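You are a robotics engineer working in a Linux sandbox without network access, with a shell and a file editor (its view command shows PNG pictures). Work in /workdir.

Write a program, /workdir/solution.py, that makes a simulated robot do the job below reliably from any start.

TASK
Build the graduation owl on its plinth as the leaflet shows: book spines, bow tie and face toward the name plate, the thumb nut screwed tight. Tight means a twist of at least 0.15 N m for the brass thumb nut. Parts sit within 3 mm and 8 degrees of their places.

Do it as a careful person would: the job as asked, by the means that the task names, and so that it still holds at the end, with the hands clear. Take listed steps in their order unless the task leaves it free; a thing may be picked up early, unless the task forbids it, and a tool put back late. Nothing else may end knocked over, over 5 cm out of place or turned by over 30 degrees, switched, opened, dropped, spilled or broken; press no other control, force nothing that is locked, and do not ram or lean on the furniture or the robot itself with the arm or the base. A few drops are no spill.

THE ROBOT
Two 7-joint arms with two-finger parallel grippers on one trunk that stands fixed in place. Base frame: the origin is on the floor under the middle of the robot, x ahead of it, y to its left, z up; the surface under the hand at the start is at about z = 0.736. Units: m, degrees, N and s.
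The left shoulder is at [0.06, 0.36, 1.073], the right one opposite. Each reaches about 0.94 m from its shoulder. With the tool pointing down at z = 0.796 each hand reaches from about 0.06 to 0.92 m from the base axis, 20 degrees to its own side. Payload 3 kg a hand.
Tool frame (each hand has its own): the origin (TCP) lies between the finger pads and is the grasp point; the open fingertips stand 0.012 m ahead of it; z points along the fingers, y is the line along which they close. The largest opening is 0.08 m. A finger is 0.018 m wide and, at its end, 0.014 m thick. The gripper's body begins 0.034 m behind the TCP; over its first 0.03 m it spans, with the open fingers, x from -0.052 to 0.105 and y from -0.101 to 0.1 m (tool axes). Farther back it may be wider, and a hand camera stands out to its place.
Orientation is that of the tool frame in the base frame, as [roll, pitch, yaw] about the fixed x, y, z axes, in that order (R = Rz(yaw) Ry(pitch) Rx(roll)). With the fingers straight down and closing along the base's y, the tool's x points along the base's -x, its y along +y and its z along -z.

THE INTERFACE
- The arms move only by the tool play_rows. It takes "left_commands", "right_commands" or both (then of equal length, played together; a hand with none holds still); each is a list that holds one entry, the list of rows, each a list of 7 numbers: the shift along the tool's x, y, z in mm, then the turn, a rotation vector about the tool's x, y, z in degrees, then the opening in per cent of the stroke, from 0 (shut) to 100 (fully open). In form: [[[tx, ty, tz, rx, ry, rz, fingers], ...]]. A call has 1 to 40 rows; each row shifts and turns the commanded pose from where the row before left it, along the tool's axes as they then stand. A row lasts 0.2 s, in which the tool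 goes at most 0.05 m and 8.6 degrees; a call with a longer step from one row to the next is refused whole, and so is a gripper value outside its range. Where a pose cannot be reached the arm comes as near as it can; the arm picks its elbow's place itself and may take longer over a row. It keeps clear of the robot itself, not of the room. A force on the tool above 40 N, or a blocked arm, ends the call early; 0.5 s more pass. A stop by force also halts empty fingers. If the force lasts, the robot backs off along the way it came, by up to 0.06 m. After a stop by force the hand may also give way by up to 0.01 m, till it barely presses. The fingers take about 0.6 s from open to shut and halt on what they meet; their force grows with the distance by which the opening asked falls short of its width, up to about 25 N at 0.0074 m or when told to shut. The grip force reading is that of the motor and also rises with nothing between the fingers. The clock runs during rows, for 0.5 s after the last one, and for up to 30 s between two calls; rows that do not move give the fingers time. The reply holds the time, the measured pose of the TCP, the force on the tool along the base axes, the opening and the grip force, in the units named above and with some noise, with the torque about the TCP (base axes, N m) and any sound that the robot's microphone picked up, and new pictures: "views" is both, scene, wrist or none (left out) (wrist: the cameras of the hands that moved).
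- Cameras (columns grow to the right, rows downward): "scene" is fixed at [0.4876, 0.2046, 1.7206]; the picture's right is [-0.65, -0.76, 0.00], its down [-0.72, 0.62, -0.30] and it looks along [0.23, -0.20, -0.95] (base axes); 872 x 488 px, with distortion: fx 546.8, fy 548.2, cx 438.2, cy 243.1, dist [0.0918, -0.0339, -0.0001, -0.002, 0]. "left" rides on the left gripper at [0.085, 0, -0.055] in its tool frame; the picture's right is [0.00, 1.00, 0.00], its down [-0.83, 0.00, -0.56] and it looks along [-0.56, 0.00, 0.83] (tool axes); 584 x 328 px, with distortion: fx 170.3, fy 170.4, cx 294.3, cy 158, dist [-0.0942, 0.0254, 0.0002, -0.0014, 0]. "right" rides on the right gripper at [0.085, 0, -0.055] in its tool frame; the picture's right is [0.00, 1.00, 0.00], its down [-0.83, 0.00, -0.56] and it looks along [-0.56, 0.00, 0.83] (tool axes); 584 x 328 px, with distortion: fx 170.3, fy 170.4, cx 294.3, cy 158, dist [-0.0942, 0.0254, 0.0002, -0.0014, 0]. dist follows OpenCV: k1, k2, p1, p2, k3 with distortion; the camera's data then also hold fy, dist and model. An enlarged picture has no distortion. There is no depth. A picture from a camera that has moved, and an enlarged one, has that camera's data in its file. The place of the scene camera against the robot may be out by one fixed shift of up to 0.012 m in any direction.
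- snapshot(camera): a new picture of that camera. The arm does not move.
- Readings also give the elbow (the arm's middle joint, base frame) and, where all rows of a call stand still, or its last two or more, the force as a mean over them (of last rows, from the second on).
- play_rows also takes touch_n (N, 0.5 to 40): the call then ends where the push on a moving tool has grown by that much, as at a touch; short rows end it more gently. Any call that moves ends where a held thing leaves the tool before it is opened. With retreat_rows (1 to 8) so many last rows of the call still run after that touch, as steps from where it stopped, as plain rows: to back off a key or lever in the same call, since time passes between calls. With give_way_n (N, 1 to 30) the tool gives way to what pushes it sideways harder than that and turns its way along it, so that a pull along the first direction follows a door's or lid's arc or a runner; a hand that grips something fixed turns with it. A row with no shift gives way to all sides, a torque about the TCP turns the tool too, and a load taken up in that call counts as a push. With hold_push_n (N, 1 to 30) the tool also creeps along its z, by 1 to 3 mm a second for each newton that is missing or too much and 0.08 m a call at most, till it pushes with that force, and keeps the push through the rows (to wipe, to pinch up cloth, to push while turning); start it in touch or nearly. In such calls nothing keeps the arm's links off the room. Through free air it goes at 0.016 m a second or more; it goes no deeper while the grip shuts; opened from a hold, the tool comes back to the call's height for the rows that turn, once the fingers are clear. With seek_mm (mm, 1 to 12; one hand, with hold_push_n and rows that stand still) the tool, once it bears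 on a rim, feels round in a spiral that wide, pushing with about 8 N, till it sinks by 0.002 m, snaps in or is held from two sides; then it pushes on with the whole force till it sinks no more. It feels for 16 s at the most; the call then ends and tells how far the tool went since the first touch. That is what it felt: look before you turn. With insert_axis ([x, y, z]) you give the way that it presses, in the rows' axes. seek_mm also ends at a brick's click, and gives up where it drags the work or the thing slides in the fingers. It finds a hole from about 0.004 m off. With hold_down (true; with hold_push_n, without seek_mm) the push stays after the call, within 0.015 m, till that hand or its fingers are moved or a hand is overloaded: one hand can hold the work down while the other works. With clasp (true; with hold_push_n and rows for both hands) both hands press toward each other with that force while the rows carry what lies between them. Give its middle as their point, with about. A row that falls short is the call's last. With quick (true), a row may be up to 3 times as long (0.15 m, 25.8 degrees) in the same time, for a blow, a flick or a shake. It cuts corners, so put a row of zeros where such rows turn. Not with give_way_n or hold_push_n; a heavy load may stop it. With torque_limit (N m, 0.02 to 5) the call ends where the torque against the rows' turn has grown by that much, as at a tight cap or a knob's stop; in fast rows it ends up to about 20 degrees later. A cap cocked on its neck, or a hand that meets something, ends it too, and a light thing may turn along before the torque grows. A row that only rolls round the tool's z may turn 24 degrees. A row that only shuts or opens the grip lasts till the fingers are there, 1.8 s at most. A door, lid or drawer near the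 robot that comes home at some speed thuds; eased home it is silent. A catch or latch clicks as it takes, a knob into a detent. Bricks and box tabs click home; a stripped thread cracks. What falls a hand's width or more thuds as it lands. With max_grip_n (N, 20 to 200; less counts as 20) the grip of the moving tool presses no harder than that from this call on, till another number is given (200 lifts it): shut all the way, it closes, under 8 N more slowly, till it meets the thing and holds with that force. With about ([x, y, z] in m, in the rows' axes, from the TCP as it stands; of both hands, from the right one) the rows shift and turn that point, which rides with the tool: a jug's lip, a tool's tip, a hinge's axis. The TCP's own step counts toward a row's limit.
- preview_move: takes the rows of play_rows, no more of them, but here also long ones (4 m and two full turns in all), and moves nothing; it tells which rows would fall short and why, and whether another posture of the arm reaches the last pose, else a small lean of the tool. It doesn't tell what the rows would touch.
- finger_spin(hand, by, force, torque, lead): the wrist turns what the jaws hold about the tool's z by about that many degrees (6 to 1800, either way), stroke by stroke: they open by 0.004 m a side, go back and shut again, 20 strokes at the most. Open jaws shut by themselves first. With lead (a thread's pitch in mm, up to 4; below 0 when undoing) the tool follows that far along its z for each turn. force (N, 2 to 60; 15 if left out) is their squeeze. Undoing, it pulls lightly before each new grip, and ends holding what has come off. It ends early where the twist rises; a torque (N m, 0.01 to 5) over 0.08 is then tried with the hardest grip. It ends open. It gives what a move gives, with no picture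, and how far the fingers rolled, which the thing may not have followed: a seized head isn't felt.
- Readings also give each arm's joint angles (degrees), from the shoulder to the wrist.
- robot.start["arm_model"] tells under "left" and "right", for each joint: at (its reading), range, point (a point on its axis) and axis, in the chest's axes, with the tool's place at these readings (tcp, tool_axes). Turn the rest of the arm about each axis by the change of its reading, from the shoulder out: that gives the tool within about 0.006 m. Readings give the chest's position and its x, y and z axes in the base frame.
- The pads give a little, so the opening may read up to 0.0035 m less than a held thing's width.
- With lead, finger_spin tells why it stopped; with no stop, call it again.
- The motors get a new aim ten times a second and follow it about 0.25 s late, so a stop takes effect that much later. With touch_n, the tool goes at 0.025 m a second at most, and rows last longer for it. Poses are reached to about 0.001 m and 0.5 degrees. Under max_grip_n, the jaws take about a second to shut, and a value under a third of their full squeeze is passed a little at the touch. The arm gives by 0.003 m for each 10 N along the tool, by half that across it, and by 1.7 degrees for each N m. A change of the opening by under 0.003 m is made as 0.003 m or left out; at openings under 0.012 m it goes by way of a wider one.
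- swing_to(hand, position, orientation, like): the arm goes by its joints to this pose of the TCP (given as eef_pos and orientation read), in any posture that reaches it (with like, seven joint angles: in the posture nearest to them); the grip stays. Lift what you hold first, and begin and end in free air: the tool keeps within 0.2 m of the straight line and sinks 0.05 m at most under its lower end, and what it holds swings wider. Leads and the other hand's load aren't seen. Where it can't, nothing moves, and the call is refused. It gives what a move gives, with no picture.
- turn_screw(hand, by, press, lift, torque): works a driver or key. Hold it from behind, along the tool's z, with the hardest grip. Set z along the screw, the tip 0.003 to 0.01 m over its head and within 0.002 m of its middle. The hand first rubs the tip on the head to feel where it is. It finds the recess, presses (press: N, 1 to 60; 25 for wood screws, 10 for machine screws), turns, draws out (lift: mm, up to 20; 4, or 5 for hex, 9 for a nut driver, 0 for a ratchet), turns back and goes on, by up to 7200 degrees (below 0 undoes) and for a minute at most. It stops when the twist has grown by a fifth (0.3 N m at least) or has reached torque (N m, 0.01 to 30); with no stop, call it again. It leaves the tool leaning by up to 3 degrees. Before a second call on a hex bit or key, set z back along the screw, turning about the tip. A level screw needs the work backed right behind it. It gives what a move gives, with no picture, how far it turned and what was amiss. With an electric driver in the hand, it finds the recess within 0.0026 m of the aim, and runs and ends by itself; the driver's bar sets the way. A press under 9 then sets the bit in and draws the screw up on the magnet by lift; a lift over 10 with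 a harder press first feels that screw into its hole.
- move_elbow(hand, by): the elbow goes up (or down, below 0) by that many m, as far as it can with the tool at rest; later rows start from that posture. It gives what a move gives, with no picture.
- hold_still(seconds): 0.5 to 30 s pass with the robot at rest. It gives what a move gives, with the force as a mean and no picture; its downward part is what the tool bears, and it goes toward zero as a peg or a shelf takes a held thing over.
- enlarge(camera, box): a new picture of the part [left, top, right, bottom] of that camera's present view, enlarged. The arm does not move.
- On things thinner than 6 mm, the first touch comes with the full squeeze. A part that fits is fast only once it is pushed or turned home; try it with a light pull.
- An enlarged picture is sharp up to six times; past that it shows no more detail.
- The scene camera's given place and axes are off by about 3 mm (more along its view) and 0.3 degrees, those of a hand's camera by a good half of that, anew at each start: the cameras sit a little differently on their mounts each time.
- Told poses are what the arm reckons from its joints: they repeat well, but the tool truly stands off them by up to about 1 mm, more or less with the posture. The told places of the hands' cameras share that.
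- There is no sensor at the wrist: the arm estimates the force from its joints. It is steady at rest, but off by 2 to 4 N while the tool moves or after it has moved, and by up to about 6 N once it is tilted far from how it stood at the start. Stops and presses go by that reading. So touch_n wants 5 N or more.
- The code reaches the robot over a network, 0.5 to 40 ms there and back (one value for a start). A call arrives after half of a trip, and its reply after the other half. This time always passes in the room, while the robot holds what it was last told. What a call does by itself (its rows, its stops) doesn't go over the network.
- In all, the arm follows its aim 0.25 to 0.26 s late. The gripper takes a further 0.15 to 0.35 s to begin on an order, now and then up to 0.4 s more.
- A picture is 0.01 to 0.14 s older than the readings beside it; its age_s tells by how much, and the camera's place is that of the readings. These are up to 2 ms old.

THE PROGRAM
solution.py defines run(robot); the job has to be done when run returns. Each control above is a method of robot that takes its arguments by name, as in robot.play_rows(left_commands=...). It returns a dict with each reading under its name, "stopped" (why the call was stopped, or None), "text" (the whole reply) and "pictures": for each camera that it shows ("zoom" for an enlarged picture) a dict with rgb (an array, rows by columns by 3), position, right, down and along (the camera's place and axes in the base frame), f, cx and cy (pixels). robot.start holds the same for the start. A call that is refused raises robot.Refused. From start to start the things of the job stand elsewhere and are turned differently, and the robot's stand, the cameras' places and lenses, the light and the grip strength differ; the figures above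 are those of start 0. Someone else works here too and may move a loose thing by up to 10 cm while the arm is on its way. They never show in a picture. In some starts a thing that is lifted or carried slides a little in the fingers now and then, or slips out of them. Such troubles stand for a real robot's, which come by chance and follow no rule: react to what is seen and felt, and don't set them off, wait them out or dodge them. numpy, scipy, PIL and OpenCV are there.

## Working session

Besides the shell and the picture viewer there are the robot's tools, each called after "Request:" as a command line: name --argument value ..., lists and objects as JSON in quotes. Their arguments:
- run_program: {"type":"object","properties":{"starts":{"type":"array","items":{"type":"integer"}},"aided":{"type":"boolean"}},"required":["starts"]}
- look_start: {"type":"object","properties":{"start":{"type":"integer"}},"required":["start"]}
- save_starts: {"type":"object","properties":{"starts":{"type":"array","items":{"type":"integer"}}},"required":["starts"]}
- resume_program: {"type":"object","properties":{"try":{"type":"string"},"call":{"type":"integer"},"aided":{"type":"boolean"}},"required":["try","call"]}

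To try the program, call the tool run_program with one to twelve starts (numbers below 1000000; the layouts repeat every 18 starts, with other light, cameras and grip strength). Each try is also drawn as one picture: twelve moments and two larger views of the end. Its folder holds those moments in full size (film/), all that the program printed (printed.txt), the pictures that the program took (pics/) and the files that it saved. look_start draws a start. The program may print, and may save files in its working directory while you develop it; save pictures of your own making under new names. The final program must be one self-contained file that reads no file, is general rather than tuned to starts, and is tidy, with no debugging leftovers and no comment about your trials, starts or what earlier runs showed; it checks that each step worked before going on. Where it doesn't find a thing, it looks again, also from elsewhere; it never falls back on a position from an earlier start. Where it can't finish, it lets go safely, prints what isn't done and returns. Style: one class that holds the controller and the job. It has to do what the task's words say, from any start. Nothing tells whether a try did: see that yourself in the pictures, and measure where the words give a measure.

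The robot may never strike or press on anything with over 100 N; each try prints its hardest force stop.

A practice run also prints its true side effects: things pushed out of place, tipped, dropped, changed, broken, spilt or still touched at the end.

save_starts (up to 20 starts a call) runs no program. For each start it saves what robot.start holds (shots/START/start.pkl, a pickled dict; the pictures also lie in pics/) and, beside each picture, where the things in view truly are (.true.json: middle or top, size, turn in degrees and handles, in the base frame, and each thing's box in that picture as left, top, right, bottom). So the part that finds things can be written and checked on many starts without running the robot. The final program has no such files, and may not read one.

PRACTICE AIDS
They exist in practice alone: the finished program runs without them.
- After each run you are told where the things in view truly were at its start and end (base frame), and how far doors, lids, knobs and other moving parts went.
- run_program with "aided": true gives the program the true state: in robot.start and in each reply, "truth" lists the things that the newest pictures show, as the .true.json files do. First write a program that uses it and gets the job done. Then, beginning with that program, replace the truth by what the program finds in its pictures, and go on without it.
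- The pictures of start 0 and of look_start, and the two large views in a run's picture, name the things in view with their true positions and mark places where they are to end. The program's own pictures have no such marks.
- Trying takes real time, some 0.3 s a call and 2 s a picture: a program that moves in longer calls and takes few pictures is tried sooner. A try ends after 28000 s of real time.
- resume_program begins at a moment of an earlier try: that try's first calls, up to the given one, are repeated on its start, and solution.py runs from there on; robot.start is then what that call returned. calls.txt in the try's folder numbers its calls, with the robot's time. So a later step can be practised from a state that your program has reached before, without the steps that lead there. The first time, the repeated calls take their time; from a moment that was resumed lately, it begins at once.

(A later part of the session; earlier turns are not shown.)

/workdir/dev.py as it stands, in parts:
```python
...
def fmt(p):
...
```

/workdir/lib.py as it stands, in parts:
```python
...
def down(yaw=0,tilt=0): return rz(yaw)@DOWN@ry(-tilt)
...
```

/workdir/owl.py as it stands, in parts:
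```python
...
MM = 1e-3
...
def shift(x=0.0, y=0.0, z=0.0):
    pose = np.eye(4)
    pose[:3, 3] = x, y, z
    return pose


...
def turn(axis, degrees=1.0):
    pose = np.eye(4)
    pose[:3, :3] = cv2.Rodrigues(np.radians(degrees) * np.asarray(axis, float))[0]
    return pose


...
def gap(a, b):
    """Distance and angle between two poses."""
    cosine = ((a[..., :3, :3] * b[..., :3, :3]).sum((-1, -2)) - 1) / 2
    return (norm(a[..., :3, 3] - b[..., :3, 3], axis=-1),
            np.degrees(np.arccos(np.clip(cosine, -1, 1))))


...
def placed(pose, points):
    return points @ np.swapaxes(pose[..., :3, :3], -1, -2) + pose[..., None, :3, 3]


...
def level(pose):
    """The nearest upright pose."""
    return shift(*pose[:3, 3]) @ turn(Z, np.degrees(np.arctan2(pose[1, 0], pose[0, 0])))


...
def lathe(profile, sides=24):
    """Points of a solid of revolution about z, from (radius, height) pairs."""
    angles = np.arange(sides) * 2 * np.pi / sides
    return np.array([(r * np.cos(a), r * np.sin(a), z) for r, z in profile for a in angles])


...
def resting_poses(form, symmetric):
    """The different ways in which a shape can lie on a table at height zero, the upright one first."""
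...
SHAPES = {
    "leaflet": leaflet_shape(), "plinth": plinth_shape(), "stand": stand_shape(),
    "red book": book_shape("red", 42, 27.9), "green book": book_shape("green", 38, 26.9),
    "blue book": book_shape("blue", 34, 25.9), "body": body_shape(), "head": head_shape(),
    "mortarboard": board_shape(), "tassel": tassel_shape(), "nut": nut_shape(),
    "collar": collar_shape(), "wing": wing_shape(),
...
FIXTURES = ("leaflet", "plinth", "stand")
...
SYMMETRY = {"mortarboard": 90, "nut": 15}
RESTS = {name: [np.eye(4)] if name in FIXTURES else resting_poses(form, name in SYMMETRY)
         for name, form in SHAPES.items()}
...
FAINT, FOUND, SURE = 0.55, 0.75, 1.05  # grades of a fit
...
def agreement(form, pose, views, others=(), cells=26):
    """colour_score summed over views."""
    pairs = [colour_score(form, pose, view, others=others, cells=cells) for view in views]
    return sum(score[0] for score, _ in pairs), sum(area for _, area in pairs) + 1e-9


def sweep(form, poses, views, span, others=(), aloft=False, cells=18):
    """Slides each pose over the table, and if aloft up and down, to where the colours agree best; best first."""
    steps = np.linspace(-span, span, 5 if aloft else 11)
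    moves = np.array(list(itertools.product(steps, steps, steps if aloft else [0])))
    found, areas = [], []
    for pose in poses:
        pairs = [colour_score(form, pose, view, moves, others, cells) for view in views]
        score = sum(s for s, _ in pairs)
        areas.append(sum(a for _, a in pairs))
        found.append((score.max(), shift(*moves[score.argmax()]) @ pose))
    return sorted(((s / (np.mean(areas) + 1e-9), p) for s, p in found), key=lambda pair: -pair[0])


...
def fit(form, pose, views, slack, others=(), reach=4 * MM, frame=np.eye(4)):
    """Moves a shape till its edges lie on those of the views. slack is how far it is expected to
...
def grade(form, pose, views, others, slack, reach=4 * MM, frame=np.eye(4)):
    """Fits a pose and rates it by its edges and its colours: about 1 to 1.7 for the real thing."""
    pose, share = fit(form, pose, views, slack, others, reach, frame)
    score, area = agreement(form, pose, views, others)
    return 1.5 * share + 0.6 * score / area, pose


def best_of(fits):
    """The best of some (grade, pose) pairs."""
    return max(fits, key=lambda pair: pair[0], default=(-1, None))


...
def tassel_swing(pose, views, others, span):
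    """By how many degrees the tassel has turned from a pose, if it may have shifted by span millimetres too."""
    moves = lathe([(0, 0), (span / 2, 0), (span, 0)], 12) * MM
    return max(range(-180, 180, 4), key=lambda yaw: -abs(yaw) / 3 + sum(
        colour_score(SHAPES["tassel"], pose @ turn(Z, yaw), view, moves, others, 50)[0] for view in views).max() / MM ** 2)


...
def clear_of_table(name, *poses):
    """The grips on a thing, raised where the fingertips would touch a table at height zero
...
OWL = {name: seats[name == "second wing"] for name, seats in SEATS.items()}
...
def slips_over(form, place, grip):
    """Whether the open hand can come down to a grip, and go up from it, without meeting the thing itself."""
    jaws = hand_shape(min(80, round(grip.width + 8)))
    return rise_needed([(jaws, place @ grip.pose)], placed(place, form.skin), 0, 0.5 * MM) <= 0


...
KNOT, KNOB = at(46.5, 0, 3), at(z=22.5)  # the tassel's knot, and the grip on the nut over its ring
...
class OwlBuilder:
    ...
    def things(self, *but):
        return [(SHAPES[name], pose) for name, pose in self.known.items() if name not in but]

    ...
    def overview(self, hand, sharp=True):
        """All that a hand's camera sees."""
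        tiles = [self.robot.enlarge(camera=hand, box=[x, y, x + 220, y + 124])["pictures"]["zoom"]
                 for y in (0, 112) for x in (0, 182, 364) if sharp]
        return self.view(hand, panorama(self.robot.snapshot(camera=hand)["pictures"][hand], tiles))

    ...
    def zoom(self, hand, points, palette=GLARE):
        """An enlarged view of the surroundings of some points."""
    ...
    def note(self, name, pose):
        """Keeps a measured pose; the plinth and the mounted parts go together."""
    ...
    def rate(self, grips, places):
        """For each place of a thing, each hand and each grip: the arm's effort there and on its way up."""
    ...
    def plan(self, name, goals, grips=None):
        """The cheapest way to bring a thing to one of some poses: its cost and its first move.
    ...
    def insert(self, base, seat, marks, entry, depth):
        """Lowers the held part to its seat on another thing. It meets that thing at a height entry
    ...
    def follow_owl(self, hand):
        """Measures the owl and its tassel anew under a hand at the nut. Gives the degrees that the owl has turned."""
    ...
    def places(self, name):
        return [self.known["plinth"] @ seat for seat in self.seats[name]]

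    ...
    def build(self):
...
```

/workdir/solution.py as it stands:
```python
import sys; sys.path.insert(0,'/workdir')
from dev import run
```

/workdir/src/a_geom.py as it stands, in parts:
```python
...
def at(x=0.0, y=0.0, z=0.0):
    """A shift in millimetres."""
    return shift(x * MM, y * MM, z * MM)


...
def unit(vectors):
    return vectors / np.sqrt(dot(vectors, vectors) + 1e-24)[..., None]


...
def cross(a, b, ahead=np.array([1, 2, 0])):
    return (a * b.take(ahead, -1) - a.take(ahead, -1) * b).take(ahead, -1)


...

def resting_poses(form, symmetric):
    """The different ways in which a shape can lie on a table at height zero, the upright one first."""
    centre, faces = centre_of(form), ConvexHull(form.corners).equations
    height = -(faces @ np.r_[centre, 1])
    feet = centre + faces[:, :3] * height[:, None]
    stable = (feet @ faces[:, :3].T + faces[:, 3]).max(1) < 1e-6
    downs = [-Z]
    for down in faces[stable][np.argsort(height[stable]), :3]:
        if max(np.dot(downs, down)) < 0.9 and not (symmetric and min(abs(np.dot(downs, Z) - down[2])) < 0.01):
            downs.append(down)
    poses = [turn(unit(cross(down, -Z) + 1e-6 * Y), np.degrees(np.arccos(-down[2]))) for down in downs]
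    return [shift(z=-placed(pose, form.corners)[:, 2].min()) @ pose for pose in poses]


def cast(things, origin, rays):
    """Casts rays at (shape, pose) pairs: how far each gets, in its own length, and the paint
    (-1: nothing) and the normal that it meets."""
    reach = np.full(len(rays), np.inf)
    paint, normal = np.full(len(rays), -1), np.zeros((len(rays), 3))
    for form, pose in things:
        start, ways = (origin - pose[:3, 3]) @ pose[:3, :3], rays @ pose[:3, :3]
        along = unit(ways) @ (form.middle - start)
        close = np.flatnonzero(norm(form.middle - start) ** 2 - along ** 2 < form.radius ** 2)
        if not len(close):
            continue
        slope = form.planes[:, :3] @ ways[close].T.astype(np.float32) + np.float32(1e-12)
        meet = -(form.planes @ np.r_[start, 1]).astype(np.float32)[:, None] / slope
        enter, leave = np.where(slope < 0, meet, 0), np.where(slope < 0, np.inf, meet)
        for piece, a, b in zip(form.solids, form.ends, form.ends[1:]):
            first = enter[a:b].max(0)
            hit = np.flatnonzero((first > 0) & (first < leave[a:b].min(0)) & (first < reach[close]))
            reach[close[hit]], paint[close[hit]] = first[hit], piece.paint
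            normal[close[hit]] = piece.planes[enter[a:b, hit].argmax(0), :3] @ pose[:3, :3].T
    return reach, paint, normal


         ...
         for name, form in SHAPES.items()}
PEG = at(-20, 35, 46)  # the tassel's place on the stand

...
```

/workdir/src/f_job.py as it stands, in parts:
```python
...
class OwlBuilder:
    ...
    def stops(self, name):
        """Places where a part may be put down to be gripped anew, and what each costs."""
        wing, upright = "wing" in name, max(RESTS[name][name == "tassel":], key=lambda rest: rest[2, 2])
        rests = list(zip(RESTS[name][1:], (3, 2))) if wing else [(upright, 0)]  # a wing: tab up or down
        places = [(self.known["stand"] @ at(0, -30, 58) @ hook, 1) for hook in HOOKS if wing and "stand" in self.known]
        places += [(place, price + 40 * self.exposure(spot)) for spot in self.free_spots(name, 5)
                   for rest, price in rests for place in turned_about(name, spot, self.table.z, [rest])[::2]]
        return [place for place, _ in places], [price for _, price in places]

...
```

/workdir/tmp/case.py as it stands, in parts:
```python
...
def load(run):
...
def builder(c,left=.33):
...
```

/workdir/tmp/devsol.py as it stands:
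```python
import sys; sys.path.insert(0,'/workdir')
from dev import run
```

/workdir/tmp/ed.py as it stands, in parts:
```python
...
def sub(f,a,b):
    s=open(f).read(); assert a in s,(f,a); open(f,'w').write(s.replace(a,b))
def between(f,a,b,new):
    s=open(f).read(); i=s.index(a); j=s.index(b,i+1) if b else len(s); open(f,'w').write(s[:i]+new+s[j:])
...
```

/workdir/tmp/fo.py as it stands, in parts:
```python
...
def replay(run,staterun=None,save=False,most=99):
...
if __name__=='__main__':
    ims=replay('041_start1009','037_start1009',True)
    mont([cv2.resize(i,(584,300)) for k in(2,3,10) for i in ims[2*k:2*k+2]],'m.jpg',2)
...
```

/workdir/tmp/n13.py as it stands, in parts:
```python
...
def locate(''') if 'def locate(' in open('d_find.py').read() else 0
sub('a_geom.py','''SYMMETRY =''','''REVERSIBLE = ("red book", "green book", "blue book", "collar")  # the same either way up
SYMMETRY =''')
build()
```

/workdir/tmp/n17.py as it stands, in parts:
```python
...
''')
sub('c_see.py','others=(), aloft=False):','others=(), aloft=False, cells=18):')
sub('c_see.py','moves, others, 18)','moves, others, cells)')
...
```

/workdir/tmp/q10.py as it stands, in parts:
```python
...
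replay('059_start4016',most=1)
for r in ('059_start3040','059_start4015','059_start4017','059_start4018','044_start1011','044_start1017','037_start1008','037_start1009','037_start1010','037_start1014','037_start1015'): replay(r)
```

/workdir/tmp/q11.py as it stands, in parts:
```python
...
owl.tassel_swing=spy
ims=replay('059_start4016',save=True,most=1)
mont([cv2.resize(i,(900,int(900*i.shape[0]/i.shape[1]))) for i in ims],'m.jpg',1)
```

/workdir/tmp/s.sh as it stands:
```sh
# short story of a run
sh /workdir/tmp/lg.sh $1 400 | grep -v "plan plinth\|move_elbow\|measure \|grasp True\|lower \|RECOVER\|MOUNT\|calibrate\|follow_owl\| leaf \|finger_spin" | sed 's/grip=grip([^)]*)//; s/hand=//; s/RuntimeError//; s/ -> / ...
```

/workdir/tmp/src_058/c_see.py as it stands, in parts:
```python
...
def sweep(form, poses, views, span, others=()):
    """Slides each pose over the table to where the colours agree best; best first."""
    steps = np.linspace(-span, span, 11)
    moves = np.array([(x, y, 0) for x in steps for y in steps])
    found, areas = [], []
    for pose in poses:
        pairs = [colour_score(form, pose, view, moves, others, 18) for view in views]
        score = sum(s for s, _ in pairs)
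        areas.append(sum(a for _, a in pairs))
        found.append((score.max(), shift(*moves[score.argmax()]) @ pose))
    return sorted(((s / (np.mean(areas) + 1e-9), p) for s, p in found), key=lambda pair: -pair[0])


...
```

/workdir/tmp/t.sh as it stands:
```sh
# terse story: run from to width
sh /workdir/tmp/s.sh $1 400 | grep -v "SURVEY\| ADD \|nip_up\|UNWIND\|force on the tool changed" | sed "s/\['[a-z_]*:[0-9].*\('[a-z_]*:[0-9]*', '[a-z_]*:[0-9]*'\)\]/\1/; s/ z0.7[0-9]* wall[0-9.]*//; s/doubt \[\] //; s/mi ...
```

View /workdir/tmp/m.jpg

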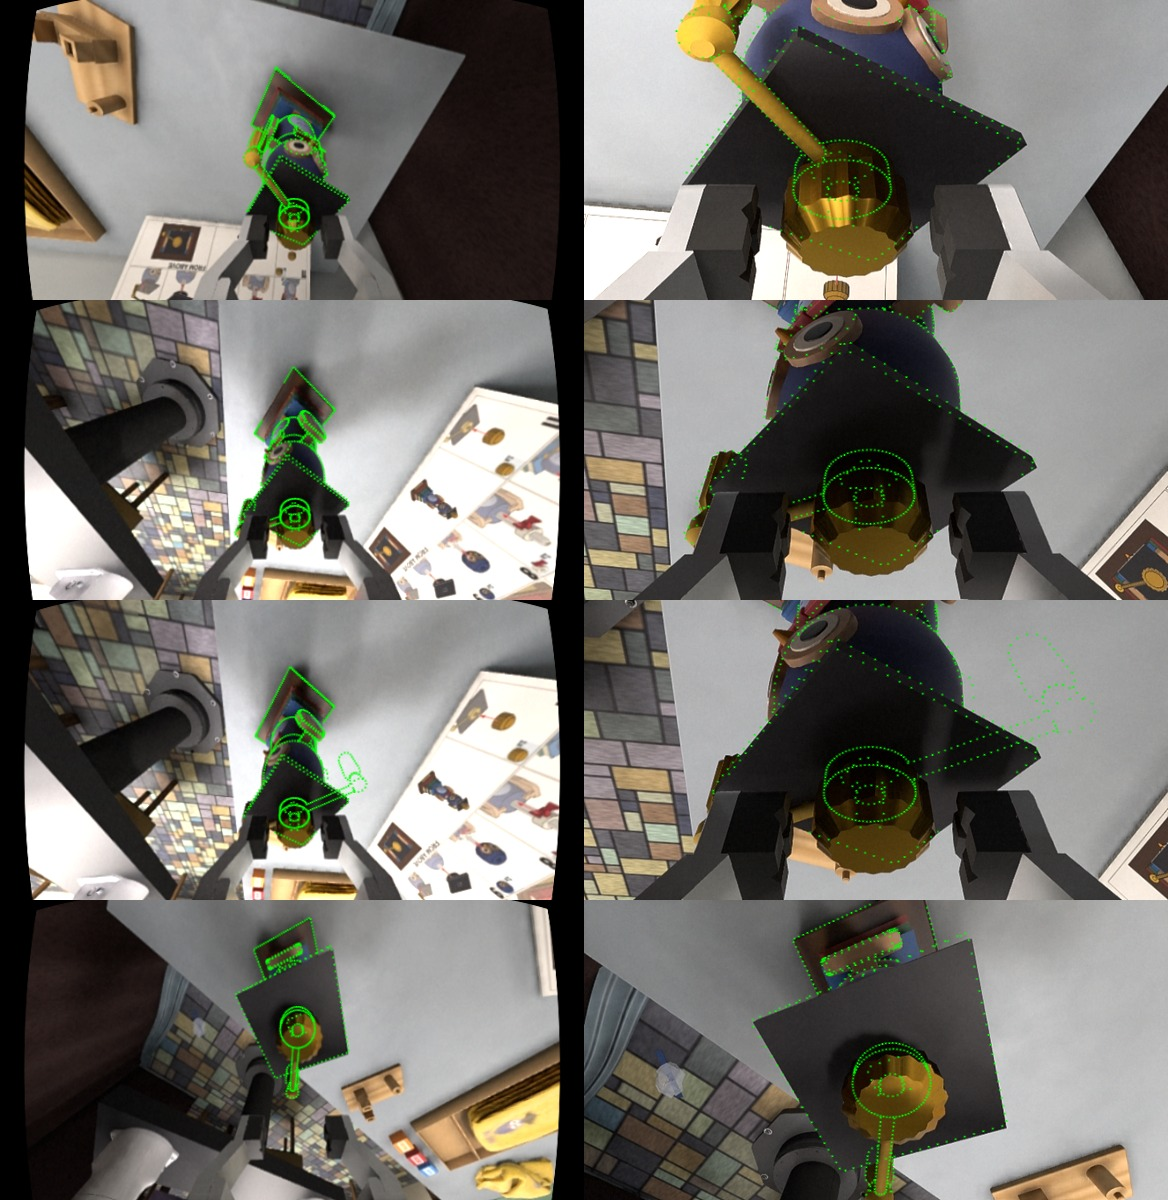

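```bash
cd /workdir/tmp; cat > n19.py <<'E'
from ed import *
between('d_find.py','def tassel_swing','def ground_map','''def tassel_swing(pose, views, others):
    """The turn of the tassel about the post that agrees best with some views, small turns preferred,
    and the area in square millimetres by which it agrees."""
    return best_of((agreement(SHAPES["tassel"], pose @ turn(Z, yaw), views, others, 50)[0] / MM ** 2 - abs(yaw) / 3,
                    pose @ turn(Z, yaw)) for yaw in range(-180, 180, 4))


''')
between('f_job.py','    def follow_owl','    def mount','''    def follow_owl(self, hand):
        """Measures the owl and its tassel anew under a hand at the nut. Gives the degrees that the owl has turned."""
        before, seat, nut = self.known["plinth"], self.built["tassel"], [(SHAPES["nut"], self.known["nut"])]
        views = [self.overview(hand, sharp=False), self.zoom(hand, placed(before @ seat, lathe([(50, 0)]) * MM))]
        guess = sweep(self.owl, [before @ turn(Z, yaw) for yaw in range(0, 360, 4)], views, 8 * MM, nut, cells=50)[0][1]
        guess = fit(self.owl, guess, views, (4, 4, 0.1, 0.1, 0.1, 5), nut, 6 * MM)[0]
        self.note("plinth", max(guess, guess @ turn(Z, 180), key=lambda pose: (  # it looks much alike both ways round
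            agreement(self.owl, pose, views, nut, 70)[0] / MM ** 2 - gap(pose, before)[1]
            + tassel_swing(pose @ seat, views, nut + [(self.owl, pose)])[0])))
        self.note("plinth", level(fit(SHAPES["plinth"], self.known["plinth"], views, (0.3, 0.3, 0.1, 0.1, 0.1, 5),
                                      self.things("plinth"), 6 * MM)[0]))
        self.known["nut"] = self.known["plinth"] @ OWL["nut"]
        tassel = tassel_swing(level(self.known["tassel"]), views, self.things("tassel"))[1]
        quality, seen = grade(SHAPES["tassel"], tassel, views, self.things("tassel"), (2, 2, 1, 0.1, 0.1, 4))
        if quality > FOUND:
            x, y, _ = (inv(tassel) @ seen @ KNOT)[:3, 3]
            self.note("tassel", tassel @ turn(Z, np.degrees(np.arctan2(y, x))))
        return gap(before, self.known["plinth"])[1]

''')
build()
E
python3 n19.py; cat > q12.py <<'E'
from fo import *
import owl
ag=owl.agreement;ts=owl.tassel_swing;L=[]
def a2(form,pose,views,others=(),cells=26):
    r=ag(form,pose,views,others,cells)
    if cells==70: L.append(r[0]/MM**2)
    return r
def t2(*a):
    r=ts(*a);L.append(r[0]);return r
owl.agreement=a2;owl.tassel_swing=t2
def R(*a,**k):
    L.clear();replay(*a,**k);A=np.reshape(L,(-1,5));print('   ',' '.join(f'{a-c:.0f}/{b-d:.0f}' for a,b,c,d,e in A),flush=True)
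R('059_start4016',most=2)
R('037_start1008',most=9)
R('041_start1009','037_start1009')
R('059_start3040')
R('059_start4015',most=8)
E
export OMP_NUM_THREADS=1; timeout 570 python3 q12.py
```

```text
059_start4016 o15:0.1 o0:0.4 12.4s
    558/60 238/60
037_start1008 o3:-0.7 o7:-1.2 o0:4.8 o5:-1.6 o12:-1.1 o4:-0.1 o0:-0.1 o0:1.3 o0:0.0 12.1s
    3784/60 3261/60 1394/53 3102/57 3292/60 2495/60 2271/55 48/57 2285/50
041_start1009 o3:-0.2 o0:0.5 o0:-0.3 o0:0.4 o1:-0.4 o1:0.8 o0:-0.6 o0:-0.1 o6:-0.7 o0:-0.3 o0:-0.9 o1:-2.1 o0:-1.0 o0:-1.4 o0:-0.4 o1:-1.2 o2:-0.8 o5:-1.2 14.2s
    4456/44 3642/60 5314/60 681/60 4990/60 4581/60 652/60 3243/60 2508/60 2593/60 794/60 187/60 157/60 196/60 159/60 169/60 157/57 64/59
```

```bash
cd /workdir/tmp; cat > n20.py <<'E'
from ed import *
between('d_find.py','def tassel_swing','def ground_map','''def tassel_swing(pose, views, others):
    """The tassel turned about the post to where it agrees best with some views; small turns are preferred."""
    return best_of((agreement(SHAPES["tassel"], pose @ turn(Z, yaw), views, others, 50)[0] / MM ** 2 - abs(yaw) / 3,
                    pose @ turn(Z, yaw)) for yaw in range(-180, 180, 4))[1]


''')
between('f_job.py','    def follow_owl','        self.note("plinth", level(fit(SHAPES["plinth"]','''    def follow_owl(self, hand):
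        """Measures the owl and its tassel anew under a hand at the nut. Gives the degrees that the owl has turned."""
        before, nut = self.known["plinth"], [(SHAPES["nut"], self.known["nut"])]
        views = [self.overview(hand, sharp=False), self.zoom(hand, placed(self.known["tassel"], lathe([(50, 0)]) * MM))]
        guess = sweep(self.owl, [before @ turn(Z, yaw) for yaw in range(0, 360, 5)], views, 8 * MM, nut)[0][1]
        guess = fit(self.owl, guess, views, (4, 4, 0.1, 0.1, 0.1, 5), nut, 6 * MM)[0]
        self.note("plinth", max(guess, guess @ turn(Z, 180), key=lambda pose: (  # it looks much alike both ways round
            agreement(self.owl, pose, views, nut, 70)[0] / MM ** 2 - gap(pose, before)[1])))
''')
sub('d_find.py','aloft=False, cells=18)','aloft=False)') if 0 else None
build()
E
python3 n20.py; grep -n "cells" ../src/*.py | head -20; cat > q12.py <<'E'
from fo import *
R=replay
R('059_start4016',most=2)
R('037_start1008',most=9)
R('041_start1009','037_start1009')
R('059_start3040')
R('059_start4015')
R('059_start4017')
E
export OMP_NUM_THREADS=1; timeout 570 python3 q12.py
```

```text
../src/c_see.py:41:def colour_score(form, pose, view, moves=np.zeros((1, 3)), others=(), cells=26):
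../src/c_see.py:49:    cell = max(np.sqrt(np.prod(np.ptp(outline, axis=0))) / cells, 0.7)
../src/c_see.py:78:def agreement(form, pose, views, others=(), cells=26):
../src/c_see.py:80:    pairs = [colour_score(form, pose, view, others=others, cells=cells) for view in views]
../src/c_see.py:84:def sweep(form, poses, views, span, others=(), aloft=False, cells=18):
../src/c_see.py:90:        pairs = [colour_score(form, pose, view, moves, others, cells) for view in views]
../src/d_find.py:125:    """The cells at which a map has its peaks, the highest first."""
../src/d_find.py:126:    cells = np.argwhere((merit == ndimage.maximum_filter(merit, 15)) & (merit > 0.02))
../src/d_find.py:127:    return sorted(cells, key=lambda cell: -merit[tuple(cell)])
../src/d_find.py:214:            cells = np.round((corners[:, 1::-1] - GRID[0, 0, ::-1]) / CELL * 16).astype(np.int32)
../src/d_find.py:215:            cv2.fillConvexPoly(heights, cv2.convexHull(cells), float(corners[:, 2].max()), shift=4)Traceback (most recent call last):
  File "/workdir/tmp/q12.py", line 3, in <module>
    R('059_start4016',most=2)
    ~^^^^^^^^^^^^^^^^^^^^^^^^
  File "/workdir/tmp/fo.py", line 20, in replay
    o=b.follow_owl(h);T=int(re.search(r'tas(-?\d+)',l).group(1));M=int(re.search(r'mor(-?\d+)',l).group(1))
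  File "/workdir/owl.py", line 1965, in follow_owl
    quality, seen = grade(SHAPES["tassel"], tassel, views, self.things("tassel"), (2, 2, 1, 0.1, 0.1, 4))
                    ~~~~~^^^^^^^^^^^^^^^^^^^^^^^^^^^^^^^^^^^^^^^^^^^^^^^^^^^^^^^^^^^^^^^^^^^^^^^^^^^^^^^^
  File "/workdir/owl.py", line 622, in grade
    pose, share = fit(form, pose, views, slack, others, reach, frame)
                  ~~~^^^^^^^^^^^^^^^^^^^^^^^^^^^^^^^^^^^^^^^^^^^^^^^^
  File "/workdir/owl.py", line 584, in fit
    marks = [m for m in (edge_marks(form, pose, view, others, reach) for view in views) if m]
                        ^^^^^^^^^^^^^^^^^^^^^^^^^^^^^^^^^^^^^^^^^^^^^^^^^^^^^^^^^^^^^^^
  File "/workdir/owl.py", line 584, in <genexpr>
    marks = [m for m in (edge_marks(form, pose, view, others, reach) for view in views) if m]
                         ~~~~~~~~~~^^^^^^^^^^^^^^^^^^^^^^^^^^^^^^^^^
  File "/workdir/owl.py", line 547, in edge_marks
    points, across, before, after = visible_edges(form, pose, view, others)
                                    ~~~~~~~~~~~~~^^^^^^^^^^^^^^^^^^^^^^^^^^
  File "/workdir/owl.py", line 520, in visible_edges
    points = placed(pose, form.rim[:, 0])
  File "/workdir/owl.py", line 88, in placed
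    return points @ np.swapaxes(pose[..., :3, :3], -1, -2) + pose[..., None, :3, 3]
                                ~~~~^^^^^^^^^^^^^
IndexError: too many indices for array: array is 1-dimensional, but 2 were indexed
```

```bash
cd /workdir/tmp; python3 - <<'E'
from ed import *
sub('f_job.py','views, self.things("tassel"))[1]','views, self.things("tassel"))')
sub('c_see.py','aloft=False, cells=18)','aloft=False)')
sub('c_see.py','moves, others, cells) for view in views]\n        score = sum','moves, others, 18) for view in views]\n        score = sum')
build()
E
export OMP_NUM_THREADS=1; timeout 570 python3 q12.py
```

```text
059_start4016 o15:0.1 o0:0.4 2.4s
037_start1008 o3:-0.8 o7:-1.2 o0:4.8 o5:-1.7 o12:-1.2 o4:-0.2 o0:-0.2 o0:1.3 o0:-0.1 2.2s
041_start1009 o3:-0.3 o0:0.5 o0:-0.3 o0:0.5 o1:-0.4 o1:0.8 o0:-0.6 o0:-0.1 o6:-0.7 o0:-0.4 o0:-0.9 o1:-2.0 o0:-0.9 o0:-1.4 o0:-0.4 o1:-1.2 o2:-0.8 o5:-1.2 2.8s
059_start3040 o16:-1.3 o1:-1.6 o5:-0.5 o0:-1.5 o1:1.5 o0:0.4 o0:0.0 o0:-0.5 o1:-1.4 o0:-1.9 o0:-2.1 o0:-1.1 o0:-1.1 o0:-1.1 o0:-0.1 o0:-1.1 o43:-1.1 o8:-0.1 2.5s
059_start4015 o15:-6.0 o0:-2.6 o0:-1.8 o1:-1.8 o0:-1.5 o1:-1.2 o0:-1.2 o0:-0.9 o0:-0.9 o0:4.1 o0:-1.0 o0:-0.3 o1:-0.2 o0:0.4 o0:0.2 o2:-0.2 o9:-0.4 o17:-0.5 2.6s
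059_start4017 o6:-2.0 o8:-2.0 o14:-1.0 o3:-0.0 o15:1.6 o0:1.6 o0:2.6 o0:2.6 o0:-0.1 o0:-1.5 o0:-1.4 o0:-0.1 o1:-0.9 o2:2.2 o1:-1.5 o0:-1.4 o24:0.7 o22:0.9 2.5s
```

```bash
cd /workdir/tmp; cat > q9.py <<'E'
from case import *
from dev import fmt
np.set_printoptions(precision=2)
D=pickle.load(open('/workdir/runs/059_start4018/cases.pkl','rb'))
for c in D['cases']:
    if c['kind']=='examine' and c['name']=='tassel':
        b=builder(c);P=b.known['tassel'];G=list(clear_of_table('tassel',shift(z=-b.table.z)@P));R=b.rate(G,[P])[0];ok=np.flatnonzero(np.isfinite(R))
        so=[k for k in ok if slips_over(SHAPES['tassel'],P,G[k%len(G)])]
        print(c['k'],fmt(P),P[2,:3],round((placed(P,SHAPES['tassel'].corners)[:,2].min()-b.table.z)*1e3,1),len(ok),len(so),fmt(b.plan('tassel',[P]).cost),fmt(b.plan('tassel',b.places('tassel')).cost))
E
export OMP_NUM_THREADS=1; python3 q9.py; sh t.sh 059_start4018 | grep -i "tassel\|INJECT\|RAISED" | cut -c1-170 | tail -50
```

```text
146 (648.1,0.3,740.2 y55.3 t28.8) [0.45 0.18 0.88] -1.1 32 30 1.31 9.70
151 (670.2,7.0,746.6 y8.4 t90.0) [-0.1   0.99 -0.  ] 0.0 0 0 inf inf
156 (693.1,65.0,746.6 y-155.9 t90.0) [-0.1   0.99 -0.  ] 0.0 0 0 inf inf
161 (667.5,175.5,740.8 y-171.4 t28.1) [ 0.44 -0.18  0.88] -0.6 11 10 2.33 inf
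165 (675.6,181.8,740.6 y-159.3 t28.3) [ 0.44 -0.18  0.88] -0.6 13 12 2.20 inf
169 (668.7,29.4,740.6 y-114.8 t28.4) [ 0.44 -0.18  0.88] -0.7 20 19 0.32 1.59
174 (662.0,-5.9,740.0 y95.0 t28.2) [ 0.43 -0.19  0.88] -1.4 16 15 1.31 inf
179 (653.4,-4.4,740.4 y77.9 t28.6) [ 0.45 -0.17  0.88] -0.9 16 15 1.15 inf
183 (681.0,95.8,741.0 y115.5 t28.4) [0.44 0.18 0.88] -0.2 32 32 1.22 5.66
1136 identify 4s doubt ['tassel'] #155 q1.11
1142 examine tassel #156 q1.26 (693.1,65.0,746.6 y-155.9 t90.0) err[0.3 0.5 -0.5 y0 T91]
1142 plan tassel cost=inf
1142 FISH_OUT tassel
1142 plan tassel cost=12.92 left  L
1201 identify 4s doubt ['tassel'] #160 q1.08
1206 examine tassel #161 q1.43 (667.5,175.5,740.8 y-171.4 t28.1) err[-0.5 0.1 -0.9 y1 T29]
1206 plan tassel cost=inf
1206 CLEAR_WAY .. tassel ..
1206 plan tassel cost=inf
1206 plan tassel cost=inf
1206 plan tassel cost=inf
1206 FISH_OUT tassel
1206 plan tassel cost=9.51 left  L
1215 RAISED ('the fingers did not close on the tassel as they should') ['fish_out:2098', 'pick:1762']
1217 RAISED ('the tassel has slipped out of the hand') 'set_jaws:1200', 'follow:1187'
1259 identify 2s doubt ['tassel'] #164 q1.08
1264 examine tassel #165 q1.40 (675.6,181.8,740.6 y-159.3 t28.3) err[0.4 0.5 -1.0 y1 T29]
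1264 plan tassel cost=inf
1264 CLEAR_WAY .. tassel ..
1264 plan tassel cost=inf
1264 plan tassel cost=inf
1264 plan tassel cost=inf
1264 FISH_OUT tassel
1264 plan tassel cost=9.33 left  L
1272 RAISED ('the fingers did not close on the tassel as they should') ['fish_out:2098', 'pick:1762']
1320 identify 3s doubt ['tassel'] #168 q1.10
1326 examine tassel #169 q1.45 (668.7,29.4,740.6 y-114.8 t28.4) err[0.3 -0.6 -1.1 y-1 T29]
1326 plan tassel cost=inf
1326 CLEAR_WAY .. tassel ..
1326 plan tassel cost=inf
1326 plan tassel cost=inf
1326 plan tassel cost=inf
1326 FISH_OUT tassel
1326 plan tassel cost=9.61 right  L
1383 identify 4s doubt ['tassel'] #173 q1.09
1387 examine tassel #174 q1.55 (662.0,-5.9,740.0 y95.0 t28.2) err[0.0 0.1 -1.7 y-1 T29]
1387 plan tassel cost=inf
1387 FISH_OUT tassel
1387 plan tassel cost=9.82 left  L
1446 identify 3s doubt ['tassel'] #178 q1.09
1452 examine tassel #179 q1.57 (653.4,-4.4,740.4 y77.9 t28.6) err[-0.9 -0.3 -1.1 y-0 T29]
1452 plan tassel cost=inf
1452 FISH_OUT tassel
1452 plan tassel cost=9.93 left  L
1461 RAISED ('the fingers did not close on the tassel as they should') ['fish_out:2098', 'pick:1762']
1507 identify 3s doubt ['tassel'] #182 q1.10
1512 examine tassel #183 q1.46 (681.0,95.8,741.0 y115.5 t28.4) err[-0.7 -0.3 -0.5 y-1 T29]
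1512 plan tassel cost=6.92 left  L
1525 plan tassel cost=4.74 left  L
```

```bash
cd /workdir/tmp; python3 - <<'E'
import sys;sys.path.insert(0,'/workdir')
import owl,inspect
from owl import *
np.set_printoptions(precision=2,suppress=True)
print({n:len(r) for n,r in RESTS.items()})
print([r[2].round(3).tolist() for r in RESTS['tassel']])
exec(inspect.getsource(resting_poses).replace('< 0.9 ','< 0.945 '))
for n in SHAPES:
    if n not in FIXTURES: R=resting_poses(SHAPES[n],n in SYMMETRY);print(n,len(R),[r[2].round(3).tolist() for r in R] if n in('tassel','wing') else '')
E
```

```text
{'leaflet': 1, 'plinth': 1, 'stand': 1, 'red book': 6, 'green book': 6, 'blue book': 6, 'body': 13, 'head': 26, 'mortarboard': 2, 'tassel': 8, 'nut': 3, 'collar': 7, 'wing': 12, 'second wing': 12}
[[0.0, 0.0, 1.0, 0.026], [-0.105, -0.994, 0.0, 0.01], [-0.105, 0.994, 0.0, 0.01], [-0.013, 0.002, -1.0, 0.006], [-0.12, -0.566, -0.815, 0.011], [-0.12, 0.566, -0.815, 0.011], [0.448, 0.059, 0.892, 0.005], [0.397, -0.397, 0.828, 0.006]]
red book 6 
green book 6 
blue book 6 
body 16 
head 32 
mortarboard 2 
tassel 9 [[0.0, 0.0, 1.0, 0.026], [-0.105, -0.994, 0.0, 0.01], [-0.105, 0.994, 0.0, 0.01], [-0.013, 0.002, -1.0, 0.006], [-0.12, -0.566, -0.815, 0.011], [-0.12, 0.566, -0.815, 0.011], [0.448, 0.059, 0.892, 0.005], [0.417, -0.32, 0.851, 0.005], [0.397, 0.397, 0.828, 0.006]]
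nut 3 
collar 7 
wing 14 [[0.0, 0.0, 1.0, -0.0], [-1.0, 0.0, 0.0, 0.003], [0.91, 0.0, 0.415, 0.003], [0.678, -0.702, 0.219, 0.008], [0.678, 0.702, 0.219, 0.008], [0.809, -0.426, 0.405, 0.003], [0.809, 0.426, 0.405, 0.003], [-0.0, -0.954, 0.301, 0.008], [-0.0, 0.954, 0.301, 0.008], [-0.0, 0.961, -0.278, 0.025], [-0.0, -0.961, -0.278, 0.025], [-0.0, 0.0, -1.0, 0.047], [0.211, 0.523, -0.826, 0.044], [0.211, -0.523, -0.826, 0.044]]
second wing 14 
```

```bash
cd /workdir/tmp; cat > n21.py <<'E'
from ed import *
sub('a_geom.py','''def resting_poses(form, symmetric):''','''def lying(form, down):
    """The pose of a shape on a table at height zero, with a direction of its own pointing down."""
    pose = turn(unit(cross(down, -Z) + 1e-6 * Y), np.degrees(np.arccos(-down[2])))
    return shift(z=-placed(pose, form.corners)[:, 2].min()) @ pose


def resting_poses(form, symmetric):''')
between('a_geom.py','''    poses = [turn(unit(cross(down, -Z)''','''

def cast''','''    return [lying(form, down) for down in downs]
''')
sub('a_geom.py','can lie on a table at height zero, the upright','can lie on a table, the upright')
sub('a_geom.py','''PEG = at(''','''RESTS["tassel"][-2:] = [lying(SHAPES["tassel"], np.array([-0.44, y, -0.88])) for y in (0.18, -0.18)]  # on ring and tuft
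PEG = at(''')
sub('f_job.py','''        wing, upright = "wing" in name, max(RESTS[name][name == "tassel":], key=lambda rest: rest[2, 2])
        rests = list(zip(RESTS[name][1:], (3, 2))) if wing else [(upright, 0)]  # a wing: tab up or down
''','''        wing, upright = "wing" in name, RESTS[name][-2:] if name == "tassel" else RESTS[name][:1]
        rests = list(zip(RESTS[name][1:], (3, 2)) if wing else zip(upright, (0, 0)))  # a wing: tab up or down
''')
build()
E
python3 n21.py; export OMP_NUM_THREADS=1; python3 q9.py; cat sim.py | head -60
```

```text
146 (648.1,0.3,740.2 y55.3 t28.8) [0.45 0.18 0.88] -1.1 32 30 1.31 11.31
151 (670.2,7.0,746.6 y8.4 t90.0) [-0.1   0.99 -0.  ] 0.0 0 0 inf inf
156 (693.1,65.0,746.6 y-155.9 t90.0) [-0.1   0.99 -0.  ] 0.0 0 0 inf inf
161 (667.5,175.5,740.8 y-171.4 t28.1) [ 0.44 -0.18  0.88] -0.6 22 20 2.33 15.58
165 (675.6,181.8,740.6 y-159.3 t28.3) [ 0.44 -0.18  0.88] -0.6 26 24 2.20 15.51
169 (668.7,29.4,740.6 y-114.8 t28.4) [ 0.44 -0.18  0.88] -0.7 40 38 0.32 1.59
174 (662.0,-5.9,740.0 y95.0 t28.2) [ 0.43 -0.19  0.88] -1.4 18 17 1.31 12.57
179 (653.4,-4.4,740.4 y77.9 t28.6) [ 0.45 -0.17  0.88] -0.9 32 30 1.15 14.54
183 (681.0,95.8,741.0 y115.5 t28.4) [0.44 0.18 0.88] -0.2 26 26 1.22 8.76
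"""kinematic rehearsal of the job: python sim.py mode [layouts]"""
from case import *
from dev import fmt
from multiprocessing import Pool
import owl
SRC={0:'019_start0',3:'019_start3',4:'019_start4',6:'019_start6',10:'019_start10',11:'019_start11',9:'020_start27',15:'020_start33',19:'020_start19',25:'020_start25',30:'020_start30'}
SRC.update({k:f'026_start{k}' for k in(1,2,5,7,8,12)});SRC.update({k:f'030_start{k}' for k in(13,14,16,17)})
SRC.update({100:'033_start1000',104:'034_start1004',101:'034_start1001',103:'034_start1003',105:'034_start1005'})
class Sim(OwlBuilder):
    drop=None;verbose=0
    def survey(s,*w):
        s.known.update(s.lost);s.lost={}
        if 'plinth' in s.known: s.note('plinth',s.known['plinth'])
    def recover(s): pass
    def withdraw(s): pass
    def scatter(s,name,rests,r0,r1):
        p=s.known[name];cloud=s.cloud(name)
        for _ in range(200):
            a=s.rng.uniform(0,6.3);spot=p[:2,3]+s.rng.uniform(r0,r1)*np.array([np.cos(a),np.sin(a)])
            P=turned_about(name,spot,s.table.z,[rests[s.rng.integers(len(rests))]]);q=P[s.rng.integers(len(P))]
            c=tuple(np.int32((spot-GRID[0,0])/CELL))
            if .55<spot[0]<.9 and s.table.bare[c] and spot[1]<np.max(s.sites,0)[1]+.02 and rise_needed([(SHAPES[name],q)],cloud,0,.006)<=0: s.note(name,q);return
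    def pick(s,name,hand,grip):
        s.tried[hand,id(grip)]+=1
        if s.mode=='move' and name not in s.hit and name not in('plinth','tassel') and s.rng.random()<.5:
            s.hit.add(name);s.scatter(name,RESTS[name][:1],.05,.1);s.o.append(f'{name}:moved');raise RuntimeError('x')
        s.table.bare |= widen(relief([(SHAPES[name], s.known[name])], s.table.z + 5 * MM), 5 * MM) > 0
        if s.mode=='drop' and name not in s.hit and name!='plinth' and s.rng.random()<.5:
            s.hit.add(name);s.scatter(name,RESTS[name][1:],.0,.1);s.o.append(f'{name}:drop{s.known[name][2,:3].round(1)}');raise RuntimeError('x')
        p=inv(grip.pose)@shift(*s.rng.normal(0,.0004,3))@turn(s.rng.normal(0,.7,3))
        s.held=Record(name=name,hand=hand,width=grip.width,prior=p,pose=p,quality=SURE);s.note(name,at(z=20)@s.known[name])
        s.o.append(f'{name[:3]}{s.last.cost:.0f}')
    def plan(s,name,*a):
        t=time.time();s.last=super().plan(name,*a)
        if s.verbose: print('plan',name,fmt(s.known[name]),fmt(s.last),f'{time.time()-t:.1f}s')
        return s.last
    def put_down(s,goal):
        n=s.held.name;s.held=None;s.note(n,goal);s.o[-1]+='h' if goal[2,3]-s.table.z>.01 and goal[2,2]>.99 else '_' if goal[2,2]>.99 else '~'
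        if n=='plinth': s.o[-1]+=fmt(goal)
    def travel(s,*a): pass
    def lower(s,goal,*a): s.goal=goal
    def release(s,*a):
        n=s.held.name;s.held=None;p=s.goal;f=SHAPES[n];up=p[:3,:3]@toppled(f,p[None,2,:3])[0];m=placed(p,f.middle[None])[0]
        p=shift(*m)@turn(unit(cross(up,Z)),np.degrees(np.arccos(min(1,up[2]))))@shift(*-m)@p
        s.lost[n]=settle(n,shift(z=s.table.z-placed(p,f.corners)[:,2].min())@p,s.table.z);s.o[-1]+=f'ASIDE{p[2,:3].round(1)}'
    def mount(s,goal):
        n=s.held.name;s.held=None;s.known[n]=goal;s.tight=True;assert s.accept(n)
    def persist(s,step,*names):
        s.tried.clear()
        for k in range(8):
            try: s.survey();return step(*names)
            except Exception as e:
                if not isinstance(e,RuntimeError): import traceback;traceback.print_exc();break
                if 'no grip' in str(e) or 'well' in str(e): break
        n=names[0];s.o.append(f'DEAD:{n}{fmt(s.known.get(n))}');s.held=None
        pickle.dump({k:v for k,v in vars(s).items() if k not in('robot','troubles')},open(f'/workdir/tmp/dead/{s.tag}_{n}.pkl','wb'))
        s.known[n]=s.places(n)[0];s.tight=True;s.accept(n)
def make(k,mode='plain',seed=0):
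    st=pickle.load(open('/workdir/shots/0/start.pkl','rb'));b=Sim(Record(start=st,Refused=ZeroDivisionError));b.reading=dict(st)
    if isinstance(k,str): vars(b).update(pickle.load(open(f'/workdir/tmp/dead/{k}.pkl','rb')));return b
```

```bash
cd /workdir; echo "dict(p=0)" > tmp/cfg.txt; awk '{ if (length($0)>120) n++; if (length($0)>125) m++ } END {print n, m}' owl.py; python3 -m pyflakes owl.py 2>&1 | head; cp -r src tmp/src_060; cmp solution.py tmp/devsol.py; df -h /workdir | tail -1; du -sh runs
```

```text
17 7
python3.13: No module named pyflakes
/dev/vda        252G   18G   65G  22% /
15G	runs
```

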